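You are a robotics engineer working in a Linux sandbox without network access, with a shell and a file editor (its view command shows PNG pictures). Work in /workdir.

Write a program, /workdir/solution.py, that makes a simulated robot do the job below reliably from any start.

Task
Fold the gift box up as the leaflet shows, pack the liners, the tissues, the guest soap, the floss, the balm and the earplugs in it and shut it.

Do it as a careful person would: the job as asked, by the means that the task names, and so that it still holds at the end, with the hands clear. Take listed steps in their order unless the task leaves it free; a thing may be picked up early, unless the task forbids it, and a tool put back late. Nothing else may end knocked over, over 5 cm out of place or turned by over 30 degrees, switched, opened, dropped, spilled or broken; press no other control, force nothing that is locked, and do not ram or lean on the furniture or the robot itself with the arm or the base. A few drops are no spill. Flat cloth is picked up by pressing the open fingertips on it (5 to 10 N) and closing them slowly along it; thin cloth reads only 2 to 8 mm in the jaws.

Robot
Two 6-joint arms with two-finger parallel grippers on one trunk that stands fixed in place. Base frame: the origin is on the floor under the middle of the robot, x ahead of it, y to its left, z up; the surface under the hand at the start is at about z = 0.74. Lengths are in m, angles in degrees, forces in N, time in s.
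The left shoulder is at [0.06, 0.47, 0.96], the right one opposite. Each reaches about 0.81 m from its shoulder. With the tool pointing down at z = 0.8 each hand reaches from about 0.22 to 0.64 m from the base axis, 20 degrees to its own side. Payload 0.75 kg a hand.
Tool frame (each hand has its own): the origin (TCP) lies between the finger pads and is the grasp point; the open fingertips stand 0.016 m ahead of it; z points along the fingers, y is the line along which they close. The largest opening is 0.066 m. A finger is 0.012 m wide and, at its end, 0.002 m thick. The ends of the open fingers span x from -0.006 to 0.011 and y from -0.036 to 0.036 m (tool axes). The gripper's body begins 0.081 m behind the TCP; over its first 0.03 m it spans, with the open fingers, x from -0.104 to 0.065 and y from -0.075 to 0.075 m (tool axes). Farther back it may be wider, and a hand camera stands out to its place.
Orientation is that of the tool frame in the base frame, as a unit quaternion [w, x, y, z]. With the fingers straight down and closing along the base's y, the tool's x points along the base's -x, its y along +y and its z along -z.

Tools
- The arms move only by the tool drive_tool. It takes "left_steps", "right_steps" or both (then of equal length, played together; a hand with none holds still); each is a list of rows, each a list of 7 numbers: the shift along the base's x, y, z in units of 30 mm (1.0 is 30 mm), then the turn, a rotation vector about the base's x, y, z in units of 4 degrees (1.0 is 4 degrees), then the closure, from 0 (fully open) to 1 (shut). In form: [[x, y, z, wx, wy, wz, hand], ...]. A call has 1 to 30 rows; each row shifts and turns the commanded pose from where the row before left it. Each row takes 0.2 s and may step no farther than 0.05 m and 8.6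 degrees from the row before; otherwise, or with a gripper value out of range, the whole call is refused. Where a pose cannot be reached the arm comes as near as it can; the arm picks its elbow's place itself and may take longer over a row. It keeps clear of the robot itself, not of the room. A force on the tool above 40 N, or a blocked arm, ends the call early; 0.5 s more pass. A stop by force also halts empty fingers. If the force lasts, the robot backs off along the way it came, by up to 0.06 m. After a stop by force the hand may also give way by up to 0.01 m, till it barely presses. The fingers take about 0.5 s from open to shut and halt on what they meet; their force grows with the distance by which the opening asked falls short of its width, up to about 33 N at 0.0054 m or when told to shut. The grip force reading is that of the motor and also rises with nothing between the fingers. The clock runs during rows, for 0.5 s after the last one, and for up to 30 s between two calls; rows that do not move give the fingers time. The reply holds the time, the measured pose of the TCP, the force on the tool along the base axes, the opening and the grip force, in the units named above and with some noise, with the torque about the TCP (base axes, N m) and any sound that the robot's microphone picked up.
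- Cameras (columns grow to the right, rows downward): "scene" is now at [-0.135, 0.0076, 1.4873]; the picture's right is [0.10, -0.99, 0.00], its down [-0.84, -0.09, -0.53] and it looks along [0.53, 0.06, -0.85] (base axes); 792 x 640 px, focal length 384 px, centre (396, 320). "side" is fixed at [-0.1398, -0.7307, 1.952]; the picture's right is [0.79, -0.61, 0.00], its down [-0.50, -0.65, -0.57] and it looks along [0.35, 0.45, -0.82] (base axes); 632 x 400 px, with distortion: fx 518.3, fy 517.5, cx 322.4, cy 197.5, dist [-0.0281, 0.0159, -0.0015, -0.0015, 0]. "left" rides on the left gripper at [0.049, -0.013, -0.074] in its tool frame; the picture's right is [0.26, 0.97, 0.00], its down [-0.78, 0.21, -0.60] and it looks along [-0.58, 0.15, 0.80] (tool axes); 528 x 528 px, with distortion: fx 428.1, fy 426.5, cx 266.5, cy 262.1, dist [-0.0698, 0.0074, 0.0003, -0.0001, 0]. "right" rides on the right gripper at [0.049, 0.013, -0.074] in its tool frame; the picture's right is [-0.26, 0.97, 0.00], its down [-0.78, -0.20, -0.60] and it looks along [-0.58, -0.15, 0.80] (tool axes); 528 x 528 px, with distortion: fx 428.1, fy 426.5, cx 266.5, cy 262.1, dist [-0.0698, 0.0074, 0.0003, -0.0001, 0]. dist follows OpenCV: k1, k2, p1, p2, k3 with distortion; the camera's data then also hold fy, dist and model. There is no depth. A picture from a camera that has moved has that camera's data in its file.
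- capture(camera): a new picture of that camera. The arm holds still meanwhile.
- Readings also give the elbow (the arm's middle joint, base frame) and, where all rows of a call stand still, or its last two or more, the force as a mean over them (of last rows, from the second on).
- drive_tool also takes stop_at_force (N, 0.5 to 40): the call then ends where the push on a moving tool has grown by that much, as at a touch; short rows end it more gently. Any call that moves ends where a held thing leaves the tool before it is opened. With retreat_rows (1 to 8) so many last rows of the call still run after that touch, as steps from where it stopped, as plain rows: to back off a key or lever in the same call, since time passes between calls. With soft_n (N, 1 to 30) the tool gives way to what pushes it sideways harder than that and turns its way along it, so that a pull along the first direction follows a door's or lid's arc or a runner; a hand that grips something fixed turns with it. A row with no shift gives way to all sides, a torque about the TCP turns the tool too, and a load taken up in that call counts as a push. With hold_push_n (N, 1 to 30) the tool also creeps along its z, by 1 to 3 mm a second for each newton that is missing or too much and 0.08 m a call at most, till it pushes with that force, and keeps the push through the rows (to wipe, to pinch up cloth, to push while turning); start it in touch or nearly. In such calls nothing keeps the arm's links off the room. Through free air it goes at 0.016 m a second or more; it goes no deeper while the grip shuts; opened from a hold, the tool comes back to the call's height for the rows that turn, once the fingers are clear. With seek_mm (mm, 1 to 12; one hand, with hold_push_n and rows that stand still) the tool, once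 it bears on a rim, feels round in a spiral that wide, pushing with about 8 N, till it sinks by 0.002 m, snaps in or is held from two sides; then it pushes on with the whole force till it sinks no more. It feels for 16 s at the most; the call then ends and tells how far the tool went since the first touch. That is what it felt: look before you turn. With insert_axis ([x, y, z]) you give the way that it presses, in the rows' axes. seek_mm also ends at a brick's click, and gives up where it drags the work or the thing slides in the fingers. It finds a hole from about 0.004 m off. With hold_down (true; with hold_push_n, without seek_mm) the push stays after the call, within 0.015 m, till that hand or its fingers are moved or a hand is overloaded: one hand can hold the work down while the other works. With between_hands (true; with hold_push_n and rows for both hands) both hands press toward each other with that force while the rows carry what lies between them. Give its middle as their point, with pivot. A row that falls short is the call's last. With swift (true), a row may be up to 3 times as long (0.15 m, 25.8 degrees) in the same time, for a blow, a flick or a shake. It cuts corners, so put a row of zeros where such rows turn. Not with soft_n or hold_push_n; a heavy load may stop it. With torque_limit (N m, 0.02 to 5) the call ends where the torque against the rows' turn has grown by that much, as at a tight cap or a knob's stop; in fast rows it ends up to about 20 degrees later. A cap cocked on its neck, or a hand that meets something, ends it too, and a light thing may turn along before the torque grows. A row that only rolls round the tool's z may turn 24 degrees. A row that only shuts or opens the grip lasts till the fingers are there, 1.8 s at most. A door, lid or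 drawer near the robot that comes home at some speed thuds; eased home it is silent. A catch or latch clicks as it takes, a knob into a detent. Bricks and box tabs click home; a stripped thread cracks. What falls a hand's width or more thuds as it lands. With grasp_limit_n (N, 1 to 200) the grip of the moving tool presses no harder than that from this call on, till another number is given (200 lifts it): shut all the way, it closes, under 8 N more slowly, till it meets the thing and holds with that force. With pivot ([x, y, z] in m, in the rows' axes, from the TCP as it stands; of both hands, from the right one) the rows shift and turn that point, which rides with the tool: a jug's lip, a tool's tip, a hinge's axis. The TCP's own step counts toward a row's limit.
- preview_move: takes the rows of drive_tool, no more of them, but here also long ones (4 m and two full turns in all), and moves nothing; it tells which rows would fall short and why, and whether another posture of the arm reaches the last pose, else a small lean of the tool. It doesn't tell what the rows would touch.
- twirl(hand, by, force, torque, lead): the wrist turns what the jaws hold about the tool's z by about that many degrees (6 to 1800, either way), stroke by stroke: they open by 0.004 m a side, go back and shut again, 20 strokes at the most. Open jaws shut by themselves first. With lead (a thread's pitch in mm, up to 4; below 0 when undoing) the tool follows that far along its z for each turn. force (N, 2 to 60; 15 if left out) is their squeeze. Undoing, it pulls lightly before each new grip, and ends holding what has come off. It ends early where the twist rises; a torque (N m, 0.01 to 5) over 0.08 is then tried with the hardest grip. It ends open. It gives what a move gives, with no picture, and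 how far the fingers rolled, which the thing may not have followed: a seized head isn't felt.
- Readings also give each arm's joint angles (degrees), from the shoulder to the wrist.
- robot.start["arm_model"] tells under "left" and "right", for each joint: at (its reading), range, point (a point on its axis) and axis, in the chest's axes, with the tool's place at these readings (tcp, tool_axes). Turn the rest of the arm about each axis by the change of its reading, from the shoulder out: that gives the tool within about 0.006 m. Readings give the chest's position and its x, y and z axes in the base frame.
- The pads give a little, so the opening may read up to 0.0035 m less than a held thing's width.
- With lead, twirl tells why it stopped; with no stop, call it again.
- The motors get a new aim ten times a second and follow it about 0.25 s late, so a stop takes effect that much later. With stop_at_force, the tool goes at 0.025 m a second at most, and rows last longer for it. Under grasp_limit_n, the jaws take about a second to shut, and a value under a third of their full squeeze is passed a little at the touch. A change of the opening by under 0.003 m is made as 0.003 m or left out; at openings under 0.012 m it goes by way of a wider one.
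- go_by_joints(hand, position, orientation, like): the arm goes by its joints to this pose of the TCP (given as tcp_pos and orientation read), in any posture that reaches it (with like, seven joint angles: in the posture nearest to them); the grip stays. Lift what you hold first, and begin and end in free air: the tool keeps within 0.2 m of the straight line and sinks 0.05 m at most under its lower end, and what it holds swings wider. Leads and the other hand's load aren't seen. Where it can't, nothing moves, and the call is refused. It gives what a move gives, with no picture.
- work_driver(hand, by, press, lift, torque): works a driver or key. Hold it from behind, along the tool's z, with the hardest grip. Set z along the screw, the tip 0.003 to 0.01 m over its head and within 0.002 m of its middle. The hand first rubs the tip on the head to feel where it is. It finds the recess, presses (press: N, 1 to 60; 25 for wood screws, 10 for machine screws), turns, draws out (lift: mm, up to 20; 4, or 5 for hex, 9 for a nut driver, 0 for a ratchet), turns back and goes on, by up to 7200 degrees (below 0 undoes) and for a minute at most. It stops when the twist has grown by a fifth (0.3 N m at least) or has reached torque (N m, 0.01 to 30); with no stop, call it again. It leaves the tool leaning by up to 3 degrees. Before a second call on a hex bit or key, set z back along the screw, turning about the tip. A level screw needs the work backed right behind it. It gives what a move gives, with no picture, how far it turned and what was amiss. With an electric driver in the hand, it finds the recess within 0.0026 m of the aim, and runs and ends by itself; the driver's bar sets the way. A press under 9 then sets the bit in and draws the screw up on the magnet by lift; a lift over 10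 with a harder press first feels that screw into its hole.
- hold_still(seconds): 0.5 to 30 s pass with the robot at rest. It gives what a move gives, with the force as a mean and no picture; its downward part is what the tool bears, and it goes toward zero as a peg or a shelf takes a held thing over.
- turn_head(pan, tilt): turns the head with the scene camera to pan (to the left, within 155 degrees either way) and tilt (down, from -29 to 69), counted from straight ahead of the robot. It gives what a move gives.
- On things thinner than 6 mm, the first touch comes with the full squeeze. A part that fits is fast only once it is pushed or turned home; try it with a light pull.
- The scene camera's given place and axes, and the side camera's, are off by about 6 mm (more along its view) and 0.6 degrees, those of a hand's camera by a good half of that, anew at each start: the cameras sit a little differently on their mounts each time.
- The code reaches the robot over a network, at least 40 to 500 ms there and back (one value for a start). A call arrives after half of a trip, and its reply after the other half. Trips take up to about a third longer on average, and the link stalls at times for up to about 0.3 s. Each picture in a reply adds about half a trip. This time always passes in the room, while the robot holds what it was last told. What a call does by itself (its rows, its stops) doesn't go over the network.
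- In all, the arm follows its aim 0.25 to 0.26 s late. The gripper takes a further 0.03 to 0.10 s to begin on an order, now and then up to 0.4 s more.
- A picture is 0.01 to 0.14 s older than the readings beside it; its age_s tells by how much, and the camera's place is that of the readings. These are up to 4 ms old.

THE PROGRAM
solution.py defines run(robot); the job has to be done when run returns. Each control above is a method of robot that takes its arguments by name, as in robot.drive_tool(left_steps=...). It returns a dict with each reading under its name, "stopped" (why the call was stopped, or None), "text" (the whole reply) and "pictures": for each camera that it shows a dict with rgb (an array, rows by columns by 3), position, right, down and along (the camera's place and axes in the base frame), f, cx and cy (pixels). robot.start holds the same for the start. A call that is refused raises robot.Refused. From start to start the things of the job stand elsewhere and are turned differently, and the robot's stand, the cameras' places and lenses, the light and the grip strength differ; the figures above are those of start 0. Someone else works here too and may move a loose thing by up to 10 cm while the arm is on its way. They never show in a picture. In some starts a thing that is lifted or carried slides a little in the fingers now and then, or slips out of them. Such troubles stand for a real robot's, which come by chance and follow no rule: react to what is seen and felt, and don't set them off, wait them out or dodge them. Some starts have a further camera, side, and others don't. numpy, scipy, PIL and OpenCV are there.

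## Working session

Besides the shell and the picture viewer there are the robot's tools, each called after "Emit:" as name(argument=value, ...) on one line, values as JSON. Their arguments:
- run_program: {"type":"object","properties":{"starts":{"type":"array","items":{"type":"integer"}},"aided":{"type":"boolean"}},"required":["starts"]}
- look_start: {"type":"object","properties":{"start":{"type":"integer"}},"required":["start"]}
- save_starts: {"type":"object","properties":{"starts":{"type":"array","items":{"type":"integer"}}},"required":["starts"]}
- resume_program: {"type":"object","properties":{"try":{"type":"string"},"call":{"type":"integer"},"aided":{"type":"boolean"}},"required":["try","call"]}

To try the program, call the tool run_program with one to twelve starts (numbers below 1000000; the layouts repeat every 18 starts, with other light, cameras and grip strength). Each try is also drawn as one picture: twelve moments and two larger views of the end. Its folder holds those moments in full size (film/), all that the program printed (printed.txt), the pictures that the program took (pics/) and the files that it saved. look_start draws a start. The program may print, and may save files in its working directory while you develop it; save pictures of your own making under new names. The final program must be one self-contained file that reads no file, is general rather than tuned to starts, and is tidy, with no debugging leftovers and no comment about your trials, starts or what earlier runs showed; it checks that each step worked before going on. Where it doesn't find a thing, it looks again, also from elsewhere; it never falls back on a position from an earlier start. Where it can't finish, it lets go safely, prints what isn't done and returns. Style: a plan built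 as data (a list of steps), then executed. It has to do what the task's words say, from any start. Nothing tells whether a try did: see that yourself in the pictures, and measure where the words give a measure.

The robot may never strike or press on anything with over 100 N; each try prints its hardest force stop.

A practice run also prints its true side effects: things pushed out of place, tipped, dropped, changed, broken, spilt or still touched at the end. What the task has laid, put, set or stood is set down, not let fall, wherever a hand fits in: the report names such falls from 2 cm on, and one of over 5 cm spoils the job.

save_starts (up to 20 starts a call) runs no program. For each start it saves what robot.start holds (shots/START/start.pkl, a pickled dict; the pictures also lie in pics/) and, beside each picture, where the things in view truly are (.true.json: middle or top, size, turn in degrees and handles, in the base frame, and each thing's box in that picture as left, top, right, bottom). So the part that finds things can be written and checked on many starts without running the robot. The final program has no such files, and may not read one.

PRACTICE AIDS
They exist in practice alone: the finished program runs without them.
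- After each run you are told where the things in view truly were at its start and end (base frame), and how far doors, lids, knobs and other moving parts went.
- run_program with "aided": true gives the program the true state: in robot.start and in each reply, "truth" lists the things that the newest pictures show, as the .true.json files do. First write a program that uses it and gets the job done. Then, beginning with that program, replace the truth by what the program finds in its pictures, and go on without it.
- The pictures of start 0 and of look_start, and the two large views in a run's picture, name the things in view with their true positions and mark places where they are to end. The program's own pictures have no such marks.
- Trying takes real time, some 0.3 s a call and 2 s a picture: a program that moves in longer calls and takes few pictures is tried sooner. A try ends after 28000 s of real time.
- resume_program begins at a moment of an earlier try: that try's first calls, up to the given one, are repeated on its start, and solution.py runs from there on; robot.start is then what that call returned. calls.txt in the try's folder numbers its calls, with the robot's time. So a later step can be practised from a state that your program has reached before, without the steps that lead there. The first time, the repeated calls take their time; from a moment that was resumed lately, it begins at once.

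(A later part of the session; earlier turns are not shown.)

View /workdir/v/a.png

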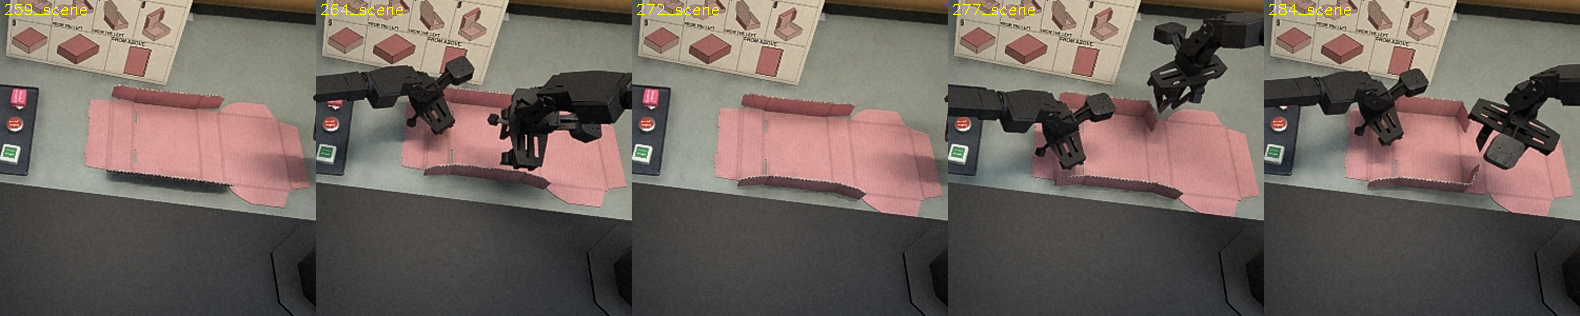

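```bash
cd /workdir && ls && wc -l src/*.py && cat mk.sh && cat src/a_geometry.py src/b_arms.py
```

```text
allv.pkl
cal_003_start13.pkl
cal_003_start16.pkl
cal_003_start6.pkl
dev.py
exp.py
kin.py
lg
lib0.py
mk.sh
off.py
pics
runs
sheet.py
shots
show.py
solution.py
src
start0
t1.py
t10.py
t11.py
t12.py
t13.py
t14.py
t15.py
t16.py
t2.py
t20.py
t21.py
t22.py
t23.py
t24.py
t3.py
t4.py
t5.py
t6.py
t7.py
t8.py
t9.py
v
  106 src/a_geometry.py
  235 src/b_arms.py
  128 src/c_box.py
  195 src/d_sight.py
   76 src/e_hands.py
  209 src/f_job.py
  136 src/x_dev.py
 1085 total
#!/bin/bash
cd /workdir; cat src/[a-w]_*.py src/x_dev.py $1 > solution.py; python3 -c "import solution"
import itertools

import cv2
import numpy as np
from scipy.ndimage import gaussian_filter, map_coordinates
from scipy.optimize import least_squares
from scipy.spatial import cKDTree
from scipy.spatial.transform import Rotation

# ---------------------------------------------------------------- geometry

MM = 1e-3
TABLE = 0.74
UP = np.array([0.0, 0.0, 1.0])
DOWN = np.diag([-1.0, 1.0, -1.0])


class Trouble(Exception):
    """A step did not work and could not be put right."""


def unit(v):
    v = np.asarray(v, float)
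    return v / (np.linalg.norm(v, axis=-1, keepdims=True) + 1e-12)


def turn(axis, degrees):
    """Rotation matrix about a unit axis."""
    x, y, z = axis
    c, s = np.cos(np.radians(degrees)), np.sin(np.radians(degrees))
    k = 1 - c
    return np.array([[c + x * x * k, x * y * k - z * s, x * z * k + y * s],
                     [x * y * k + z * s, c + y * y * k, y * z * k - x * s],
                     [x * z * k - y * s, y * z * k + x * s, c + z * z * k]])


def rot_x(degrees):
    return turn((1, 0, 0), degrees)


def rot_y(degrees):
    return turn((0, 1, 0), degrees)


def rot_z(degrees):
    return turn((0, 0, 1), degrees)


def from_vector(degrees):
    size = float(np.linalg.norm(degrees))
    return turn(np.asarray(degrees) / size, size) if size > 1e-12 else np.eye(3)


def to_vector(matrix):
    return Rotation.from_matrix(matrix).as_rotvec(degrees=True)


def wrap(degrees, period=360.0):
    return (degrees + period / 2) % period - period / 2


def span(first, last, step):
    return np.linspace(first, last, int(np.ceil(abs(last - first) / step)) + 1)


class Pose:
    """A frame: its origin p and its axes, the columns of R."""

    def __init__(self, p=(0, 0, 0), R=None):
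        self.p = np.array(p, float)
        self.R = np.eye(3) if R is None else np.array(R, float)

    def __matmul__(self, other):
        return Pose(self.p + self.R @ other.p, self.R @ other.R)

    def __call__(self, points):
        return np.asarray(points, float) @ self.R.T + self.p

    def inverse(self):
        return Pose(-self.R.T @ self.p, self.R.T)

    def shifted(self, by):
        return Pose(self.p + by, self.R)

    def toward(self, other, share):
        swing = to_vector(other.R @ self.R.T)
        return Pose(self.p + share * (other.p - self.p), from_vector(share * swing) @ self.R)

    def gap(self, other):
        """Distance and angle to another frame."""
        return np.linalg.norm(other.p - self.p), np.linalg.norm(to_vector(other.R @ self.R.T))


def about(point, axis, degrees):
    """The motion that turns about a line."""
    R = turn(axis, degrees)
    return Pose(np.asarray(point) - R @ point, R)


def on_table(x, y, yaw):
    return Pose((x, y, TABLE), rot_z(yaw))


def yaw_of(pose):
    return np.degrees(np.arctan2(pose.R[1, 0], pose.R[0, 0]))


# -------------------------------------------------------------------- arms

UPPER_ARM = np.array([0.0596, 0.0, 0.3])
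FOREARM, WRIST_TO_TCP = 0.3, 0.1998
JOINT_RANGE = np.array([[-175, 175], [-104, 70], [2, 178], [-175, 175], [-105, 126], [-175, 175]])
SAG = np.array([0.0, 0.21, 0.09, 1.1, 0.9, 0.0])           # degrees per N m of gravity load
FRICTION = np.array([0.19, 0.38, 0.42, 0.22, 0.28, 0.2])   # dead band in degrees, unloaded
FRICTION_PER_LOAD = np.array([0.0, 0.12, 0.0, 0.0, 0.0, 0.0])
FLEX = np.array([0.0, 0.0, 0.0, 0.25, 0.3, 0.0])           # unread bending, degrees per N m
YIELD = np.array([0.37, 0.22, 0.12, 0.65, 0.5, 1.0])       # degrees per N m that the hand exerts
OPENING = 0.066
FINGERTIP = np.array([2.6, 33.1, 16.5]) * MM               # middle of an open finger's end


class Aim:
    """What a hand is to do: its pose, the gap of its fingers, and the force with which it pushes."""

    def __init__(self, pose, gap, push=(0, 0, 0)):
        self.pose, self.gap, self.push = pose, gap, np.array(push, float)

    def toward(self, other, share):
        return Aim(self.pose.toward(other.pose, share), other.gap, self.push + share * (other.push - self.push))

    def shifted(self, by):
        return Aim(self.pose.shifted(by), self.gap, self.push)

    def pushing(self, push):
        return Aim(self.pose, self.gap, push)

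    def opened(self, gap):
        return Aim(self.pose, gap, self.push)

    def rows_to(self, other, step, swing):
        distance, angle = self.pose.gap(other.pose)
        return max(1, int(np.ceil(max(distance / step, angle / swing, np.linalg.norm(other.push - self.push) / 4) - 1e-6)))


class Arm:
    """One arm's kinematics, the errors of its readings, and what it was last told."""

    def __init__(self, name):
        self.name = name
        self.side = s = 1 if name == 'left' else -1
        self.shoulder = np.array([0.06, 0.47 * s, 0.96])
        axes = [[0.2558 * s, 0.9667, 0], [-0.7755, 0.2052 * s, -0.597], [-0.5771, 0.1526 * s, 0.8023]]
        self.drawn_mount = Pose((0.0485, -0.0129 * s, -0.0741), Rotation.from_matrix(np.transpose(axes)).as_matrix())
        self.errors = np.zeros(17)      # joint offsets; camera turn and shift; base shift and tilt (degrees, mm)
        self.joints = np.zeros(6)       # as last read
        self.told = Pose()              # the commanded pose, in the robot's own terms
        self.aim = Aim(Pose(), OPENING)
        self.meant = np.zeros(6)        # joint angles that the last command was to bring about
        self.drift = np.zeros(6)        # the way each joint last moved
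        self.gap = OPENING
        self.force = np.zeros(3)

    def chain(self, q):
        """Points on the joints' axes, the axes, and the tool's pose."""
        s = self.side
        R = rot_z(-s * q[0])
        axes = [np.array([0, 0, -s]), R[:, 1], R[:, 1]]
        R = R @ rot_y(q[1])
        elbow = self.shoulder + R @ UPPER_ARM
        R = R @ rot_y(q[2])
        wrist = elbow + FOREARM * R[:, 2]
        axes.append(-s * R[:, 2])
        R = R @ rot_z(-s * q[3])
        axes.append(R[:, 1])
        R = R @ rot_y(q[4]) @ rot_z(-s * q[5])
        axes.append(-s * R[:, 2])
        points = np.array([self.shoulder, self.shoulder, elbow, wrist, wrist, wrist])
        return points, np.array(axes), Pose(wrist + WRIST_TO_TCP * R[:, 2], R)

    def forward(self, q):
        return self.chain(q)[2]

    def inverse(self, pose):
        """Elbow-up joint angles for a pose; a pose out of reach gives the stretched arm."""
        s = self.side
        w = pose.p - WRIST_TO_TCP * pose.R[:, 2] - self.shoulder
        a, b = np.linalg.norm(UPPER_ARM), FOREARM
        d = min(np.linalg.norm(w), a + b - 1e-6)
        heading = np.degrees(np.arctan2(w[1], w[0]))
        upper = np.arctan2(np.hypot(w[0], w[1]), w[2]) - np.arccos((a * a + d * d - b * b) / (2 * a * d))
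        fore = np.degrees(upper + np.pi - np.arccos((a * a + b * b - d * d) / (2 * a * b)))
        lift = np.degrees(upper - np.arctan2(UPPER_ARM[0], UPPER_ARM[2]))
        M = (rot_z(heading) @ rot_y(fore)).T @ pose.R
        roll = np.degrees(np.arctan2(M[1, 2], M[0, 2]))
        bend = np.degrees(np.arccos(np.clip(M[2, 2], -1, 1)))
        spin = np.degrees(np.arctan2(M[2, 1], -M[2, 0]))
        return np.array([-s * heading, lift, fore - lift, -s * roll, bend, -s * spin])

    def slack(self, pose):
        """How much farther the arm could stretch at this pose."""
        wrist = pose.p - WRIST_TO_TCP * pose.R[:, 2]
        return np.linalg.norm(UPPER_ARM) + FOREARM - np.linalg.norm(wrist - self.shoulder)

    def loads(self, q):
        """Gravity's torque on each joint."""
        points, axes, tool = self.chain(q)
        shoulder, elbow, wrist = points[1], points[2], points[3]
        places = np.array([0.3 * shoulder + 0.7 * elbow, 0.65 * elbow + 0.35 * wrist, 0.15 * elbow + 0.85 * wrist,
                           wrist + 0.05 * tool.R[:, 2], wrist + 0.115 * tool.R[:, 2]])
        weights = 9.81 * np.array([0.79, 0.32, 0.41, 0.115, 0.55])
        torques = np.zeros(6)
        for j in range(1, 6):
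            lever = weights[j - 1:] @ (places[j - 1:] - points[j])
            torques[j] = axes[j][1] * lever[0] - axes[j][0] * lever[1]
        return torques

    def true_pose(self, q, errors=None):
        errors = self.errors if errors is None else errors
        return self.base(errors) @ self.forward(q + errors[:6] + FLEX * self.loads(q))

    def base(self, errors):
        return Pose(self.shoulder + errors[12:15] * MM, from_vector([*errors[15:], 0])) @ Pose(-self.shoulder)

    def mount(self, errors=None):
        errors = self.errors if errors is None else errors
        return Pose(self.drawn_mount.p + errors[9:12] * MM, from_vector(errors[6:9]) @ self.drawn_mount.R)

    def joints_for(self, pose):
        """The readings at which the tool truly has this pose."""
        q = self.inverse(self.base(self.errors).inverse() @ pose)
        return q - self.errors[:6] - FLEX * self.loads(q)

    def reaches(self, pose, margin=2.0):
        q = self.joints_for(pose)
        inside = np.all(q > JOINT_RANGE[:, 0] + margin) and np.all(q < JOINT_RANGE[:, 1] - margin)
        return bool(inside and self.slack(pose) > 0.004 and q[2] > 20 and q[4] > 5)

    def follows(self, aims):
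        """Whether the arm can go through these aims without turning its wrist over."""
        rolls = [self.joints_for(aim.pose)[5] for aim in aims]
        return all(self.reaches(aim.pose) for aim in aims) and np.abs(np.diff(rolls)).max(initial=0) < 90

    @property
    def pose(self):
        return self.true_pose(self.joints)

    def command_for(self, aim):
        """The command that brings an aim about against sag, friction and the arm's give."""
        q = self.joints_for(aim.pose)
        moves = np.abs(q - self.meant) > 0.03
        self.drift = np.where(moves, np.sign(q - self.meant), self.drift)
        self.meant = np.where(moves, q, self.meant)
        load = self.loads(q)
        points, axes, tool = self.chain(q)
        effort = np.cross(axes, tool(FINGERTIP * [1, 0, 1]) - points) @ aim.push
        return self.forward(q + self.drift * (FRICTION + FRICTION_PER_LOAD * np.abs(load)) - SAG * load + YIELD * effort)

    def way_to(self, aim, height):
        """A way through free air to a place over an aim, with the TCP no lower than a height."""
        start, end = [Aim(Pose([*a.pose.p[:2], max(a.pose.p[2], height)], a.pose.R), a.gap) for a in (self.aim, aim)]
        first, last = self.joints_for(start.pose), self.joints_for(end.pose)
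        shares = np.linspace(0, 1, int(start.pose.gap(end.pose)[1] > 60) * 3 + 2)[1:-1]
        between = [Aim(Pose(start.toward(end, share).pose.p, self.true_pose(first + share * (last - first)).R), end.gap) for share in shares]
        return [start] * int(start.pose.p[2] > self.aim.pose.p[2] + MM) + between + [end]

    def read(self, reply):
        w, x, y, z = reply[self.name + '_orientation']
        pose = Pose(reply[self.name + '_tcp_pos'], Rotation.from_quat([x, y, z, w]).as_matrix())
        self.joints = self.refined(np.delete(np.array(reply[self.name + '_joint angles'], float), 2), pose)
        self.gap = reply[self.name + '_finger_gap']
        self.force = np.array(reply[self.name + '_wrist_force'], float)

    def refined(self, q, pose):
        """Joint angles near q that give the tool's reading, which has more digits than theirs."""
        for _ in range(2):
            points, axes, tool = self.chain(q)
            jacobian = np.vstack([np.cross(axes, tool.p - points).T * np.pi / 180 / MM, axes.T * 2])
            miss = np.r_[(pose.p - tool.p) / MM, to_vector(pose.R @ tool.R.T) * 2]
            q = q + np.linalg.solve(jacobian.T @ jacobian + 0.01 * np.eye(6), jacobian.T @ miss)
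        return q


class Body:
    """Moves both arms through true poses."""

    def __init__(self, robot):
        self.robot = robot
        self.arms = {name: Arm(name) for name in ('left', 'right')}
        self.left, self.right = self.arms['left'], self.arms['right']
        self.reply = None
        self.take(robot.start)

    def take(self, reply):
        self.reply = reply
        for arm in self.arms.values():
            arm.read(reply)
        return reply

    def send_to(self, arm, pose):
        """A move by the joints, after which the commanded pose is known exactly."""
        x, y, z, w = Rotation.from_matrix(pose.R).as_quat()
        self.take(self.robot.go_by_joints(hand=arm.name, position=[float(v) for v in pose.p],
                                          orientation=[float(v) for v in (w, x, y, z)]))
        arm.told = pose
        self.start_afresh(arm)

    @staticmethod
    def start_afresh(arm):
        arm.aim, arm.meant, arm.drift = Aim(arm.pose, arm.aim.gap), arm.joints.copy(), np.zeros(6)

    def move(self, ways, step=0.03, swing=6.5, **options):
        """Takes the hands through their aims side by side. An aim may be given as (aim, step) for its own pace."""
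        rows = {arm: [] for arm in ways}
        for i in range(max(len(way) for way in ways.values())):
            legs = {}
            for arm, way in ways.items():
                aim = way[i] if i < len(way) else arm.aim
                legs[arm] = (arm.aim, *(aim if isinstance(aim, tuple) else (aim, step)))
            count = max(start.rows_to(end, pace, swing) for start, end, pace in legs.values())
            for k in range(1, count + 1):
                self.add_rows(rows, {arm: start.toward(end, k / count) for arm, (start, end, _) in legs.items()})
        for begin in range(0, len(next(iter(rows.values()))), 30):
            steps = {arm.name + '_steps': rows[arm][begin:begin + 30] for arm in rows}
            reply = self.take(self.robot.drive_tool(**steps, **options))
            short = [line for line in reply['text'].splitlines() if 'out of reach' in line]
            if reply['stopped'] or short:
                for arm in rows:
                    arm.told = arm.forward(arm.joints)
                    self.start_afresh(arm)
                raise Trouble('an arm was stopped: ' + str(reply['stopped'] or short[0]))

    @staticmethod
    def add_rows(rows, aims):
        commands = {arm: arm.command_for(aim) for arm, aim in aims.items()}
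        count = max(int(max(np.divide(arm.told.gap(command), (0.048, 8.4)))) + 1 for arm, command in commands.items())
        for arm, command in commands.items():
            shift = (command.p - arm.told.p) / 0.03 / count
            swing = to_vector(command.R @ arm.told.R.T) / 4 / count
            closure = np.clip(1 - aims[arm].gap / OPENING, 0, 1)
            rows[arm] += [[float(v) for v in (*shift, *swing, closure)]] * count
            arm.told, arm.aim = command, aims[arm]
```

```bash
cd /workdir && cat src/c_box.py src/e_hands.py
```

```text
# ----------------------------------------------------------------- the box
# Box frame: origin on the table under the floor's middle, y toward the front wall, z up.
# Side +1 is the one at +x. Outlines are those of the flat blank, in mm.

CARD = 3 * MM
HALF_WIDTH, HALF_DEPTH, HEIGHT = 101.5 * MM, 76.5 * MM, 51 * MM


def mirrored(half):
    return half + [(-x, y) for x, y in half[::-1]]


def make_panels():
    """Each panel's parent, a point on its crease, the crease's axis, and its outline."""
    panels = {
        'floor': (None, (0, 0), (1, 0), mirrored([(101.5, -76.5), (101.5, 76.5)])),
        'front': ('floor', (0, 76.5), (1, 0), mirrored([(103, 76.5), (103, 126.8)])),
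        'rim': ('front', (0, 126.8), (1, 0), mirrored([(99, 126.8), (99, 133.3)])),
        'inner': ('rim', (0, 133.3), (1, 0), mirrored([(99, 133.3), (96.1, 182.3), (73.5, 182.3), (72, 185.3),
                                                       (40, 185.3), (38.5, 182.3)])),
        'back': ('floor', (0, -76.5), (-1, 0), mirrored([(102.5, -127), (102.5, -76.5)])),
        'lid': ('back', (0, -127), (-1, 0), mirrored([(98, -270.5), (98, -127)])),
        'flap': ('lid', (0, -270.5), (-1, 0), mirrored([(80.8, -312.3), (93, -270.5)])),
    }
    for s, sign in ((1, '+'), (-1, '-')):
        def half(outline):
            return [(s * x, y) for x, y in outline][::s]
        panels['side' + sign] = ('floor', (s * 101.5, 0), (0, -s), half([(101.5, -73.5), (152, -73.5), (152, 73.5), (101.5, 73.5)]))
        panels['front ear' + sign] = ('side' + sign, (0, 73.5), (1, 0),
                                      half([(105, 73.5), (150.1, 73.5), (150.1, 113.7), (140, 133.8), (105, 133.8)]))
        panels['back ear' + sign] = ('side' + sign, (0, -73.5), (-1, 0),
                                     half([(105, -131), (140, -131), (150.1, -111), (150.1, -73.5), (105, -73.5)]))
        panels['wing' + sign] = ('lid', (s * 98, 0), (0, -s), half([(98, -263), (139.5, -247.2), (139.5, -180), (131.5, -162.5),
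                                                                    (122, -147), (112, -137.3), (98, -131.5)]))
    return {name: (parent, np.array([*point, 0]) * MM + UP * CARD / 2, np.array([*axis, 0.0]),
                   np.c_[np.array(outline) * MM, np.full(len(outline), CARD / 2)])
            for name, (parent, point, axis, outline) in panels.items()}


PANELS = make_panels()
SLOTS = [np.array([(37.7, 68.3), (37.7, 72.8), (74.4, 72.8), (74.4, 68.3)])[::s] * [s * MM, MM] for s in (1, -1)]


class Box:
    """Where the box lies and how far each crease is folded."""

    def __init__(self, pose, folds=None):
        self.pose = pose
        self.folds = {name: 0.0 for name in PANELS}
        self.folds.update(folds or {})

    def changed(self, folds):
        return Box(self.pose, {**self.folds, **folds})

    def frames(self):
        """For each panel, the motion from the flat blank's coordinates to the base frame."""
        frames = {}
        for name, (parent, point, axis, _) in PANELS.items():
            frames[name] = frames[parent] @ about(point, axis, self.folds[name]) if parent else self.pose
        return frames

    def raised_points(self):
        points = np.vstack([frame(PANEL_POINTS[name]) for name, frame in self.frames().items()])
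        return points[points[:, 2] > TABLE + 8 * MM]


def panel_points(outline, pitch=8 * MM):
    """Points all over a panel."""
    low, high = outline.min(0), outline.max(0)
    grid = np.stack(np.meshgrid(span(low[0], high[0], pitch), span(low[1], high[1], pitch), low[2]), -1).reshape(-1, 3)
    contour = (outline[:, :2] / MM).astype(np.float32)
    return grid[[cv2.pointPolygonTest(contour, tuple(point[:2] / MM), True) > -1 for point in grid]]


PANEL_POINTS = {name: panel_points(panel[3]) for name, panel in PANELS.items()}


def flat_mask(resolution, margin=0.04):
    """The flat blank as a picture from above, and the box coordinates of its first pixel."""
    corner = np.array([-0.152, -0.313]) - margin
    size = np.ceil((np.array([0.304, 0.499]) + 2 * margin) / resolution).astype(int)
    mask = np.zeros(size[::-1], np.uint8)
    for _, _, _, outline in PANELS.values():
        cv2.fillPoly(mask, [np.round((outline[:, :2] - corner) / resolution * 16).astype(np.int32)], 1, shift=4)
    return mask, corner


def flat_edges():
    """Points along the flat blank's cut edges, with their outward normals."""
    mask, corner = flat_mask(0.5 * MM)
    points, normals = [], []
    for outline in [panel[3][:, :2] for panel in PANELS.values()] + SLOTS:
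        for a, b in zip(outline, np.roll(outline, -1, 0)):
            length = np.linalg.norm(b - a)
            normal = unit([b[1] - a[1], a[0] - b[0]])
            for along in np.arange(3 * MM, length - 2.9 * MM, 5 * MM):
                point = a + unit(b - a) * along
                column, row = np.round((point + 5 * MM * normal - corner) / (0.5 * MM)).astype(int)
                if not mask[row, column] or any(outline is slot for slot in SLOTS):
                    points.append([*point, CARD])
                    normals.append([*normal, 0])
    return np.array(points), np.array(normals)


FLAT_EDGES = flat_edges()



class Crease:
    """A place on a panel's crease, and the arcs that the panel sweeps about it."""

    def __init__(self, box, name, along=0.0):
        parent, point, axis, _ = PANELS[name]
        frame = box.frames()[parent]
        self.origin = frame(point + np.abs(axis) * along)
        self.axis, self.inward = frame.R @ axis, frame.R[:, 2]
        self.out = np.cross(self.inward, self.axis)

    def radial(self, angle):
        return turn(self.axis, angle) @ self.out

    def tangent(self, angle):
        return turn(self.axis, angle) @ self.inward

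    def outside(self, angle, radius):
        """A point on the panel's outer face."""
        return self.origin + radius * self.radial(angle) - CARD / 2 * self.tangent(angle)

# ------------------------------------------------------------ hand postures

TIP_WIDTH, TIP_THICKNESS = 9.6 * MM, 2 * MM


def hand_axes(closing, lean=(0, 0, 0)):
    """Tool axes: closing along a level direction, the wrist leaning by a level vector of so many degrees."""
    closing = unit(closing)
    upright = np.array([np.cross(closing, -UP), closing, -UP]).T
    return from_vector(np.cross(UP, lean)) @ upright


def fingertip_at(point, R, finger=0, gap=0.0, push=(0, 0, 0), flank=0):
    """The aim that has a finger's end over a point, its lowest corner level with it.

    finger is +1 or -1 along the tool's y, flank likewise along its x; 0 means the middle."""
    middle = R @ [FINGERTIP[0] + flank * TIP_WIDTH / 2, finger * gap / 2, FINGERTIP[2]]
    drop = (abs(R[2, 0]) + flank * R[2, 0]) * TIP_WIDTH / 2 + max(0.0, -R[2, 1] * finger if finger else abs(R[2, 1])) * TIP_THICKNESS
    return Aim(Pose(np.asarray(point) - middle + UP * drop, R), gap, push)


def reaching_axes(arm, point, least=0.0, swing=0.0, flip=1, closing=None):
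    """Tool axes that lean toward the arm's shoulder, or so many degrees beside it, just enough to reach a point."""
    inward = rot_z(swing) @ unit((arm.shoulder - point) * [1, 1, 0])
    for lean in np.arange(least, 50.0, 1.5):
        R = hand_axes(flip * (np.cross(inward, UP) if closing is None else closing), inward * lean)
        pose = fingertip_at(point, R).pose
        if arm.slack(pose) > 0.02 and arm.joints_for(pose)[1] < JOINT_RANGE[1, 1] - 3:
            break
    return R


# The gripper's rail, depth camera, hand camera and wrist, as ranges along the tool's axes.
GRIPPER = np.array([[[-25, 25], [-75, 75], [-111, -81]], [[-104, 0], [-25, 25], [-140, -81]],
                    [[0, 65], [-30, 30], [-110, -62]], [[-35, 35], [-45, 45], [-230, -111]]]) * MM
GRIPPER_POINTS = np.vstack([np.stack(np.meshgrid(*[span(*extent, 0.015) for extent in part]), -1).reshape(-1, 3) for part in GRIPPER])
DECK_FRONT, DECK_TOP = 0.18, 0.833


def hand_points(aim):
    """Points all over a gripper and its fingers."""
    fingers = [[x, s * (aim.gap / 2 + y), FINGERTIP[2] - h] for h in np.arange(0, 0.098, 0.008) for s in (1, -1)
               for x in (max(-0.002 - 0.371 * h, -0.018), min(0.0074 + 0.2 * h, 0.018)) for y in (0, TIP_THICKNESS + 0.43 * h)]
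    return aim.pose(np.vstack([GRIPPER_POINTS, fingers]))


def deck_clearance(points):
    return np.hypot(np.maximum(points[:, 0] - DECK_FRONT, 0), np.maximum(points[:, 2] - DECK_TOP, 0)).min()


def aim_of(leg):
    return leg[0] if isinstance(leg, tuple) else leg


def holding_aim(arm, spots, other_way, card):
    """Of the ways to press with both fingertips on one of the spots, each given with the widest gap
    that it allows, one that keeps clear of the other hand and the raised card."""
    other = cKDTree(np.vstack([hand_points(aim_of(leg)) for leg in other_way]))
    card = cKDTree(card) if len(card) else other
    best = (-np.inf, None)
    for rank, (spot, gap) in enumerate(spots):
        for swing, flip, least in itertools.product((0, -15, 15, -30, 30, -50, 50), (1, -1), (12, 24, 36)):
            aim = fingertip_at(spot, reaching_axes(arm, spot, least, swing, flip), gap=gap)
            if not arm.follows([aim, aim.shifted(UP * 0.09)]):
                continue
            points = hand_points(aim)
            room = min(other.query(points, distance_upper_bound=0.04)[0].min() / 0.035,
                       card.query(np.vstack([points, points + UP * 0.03]), distance_upper_bound=0.02)[0].min() / 0.013,
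                       deck_clearance(points) / 0.015, (points[:len(GRIPPER_POINTS), 2].min() - TABLE) / 0.025, 1.0)
            score = room - 0.03 * rank - 0.0005 * abs(swing) - 0.02 * (flip < 0) - 0.001 * least
            if score > best[0]:
                best = (score, aim)
    if best[0] < 0:
        raise Trouble('the box cannot be held where it lies')
    return best[1]
```

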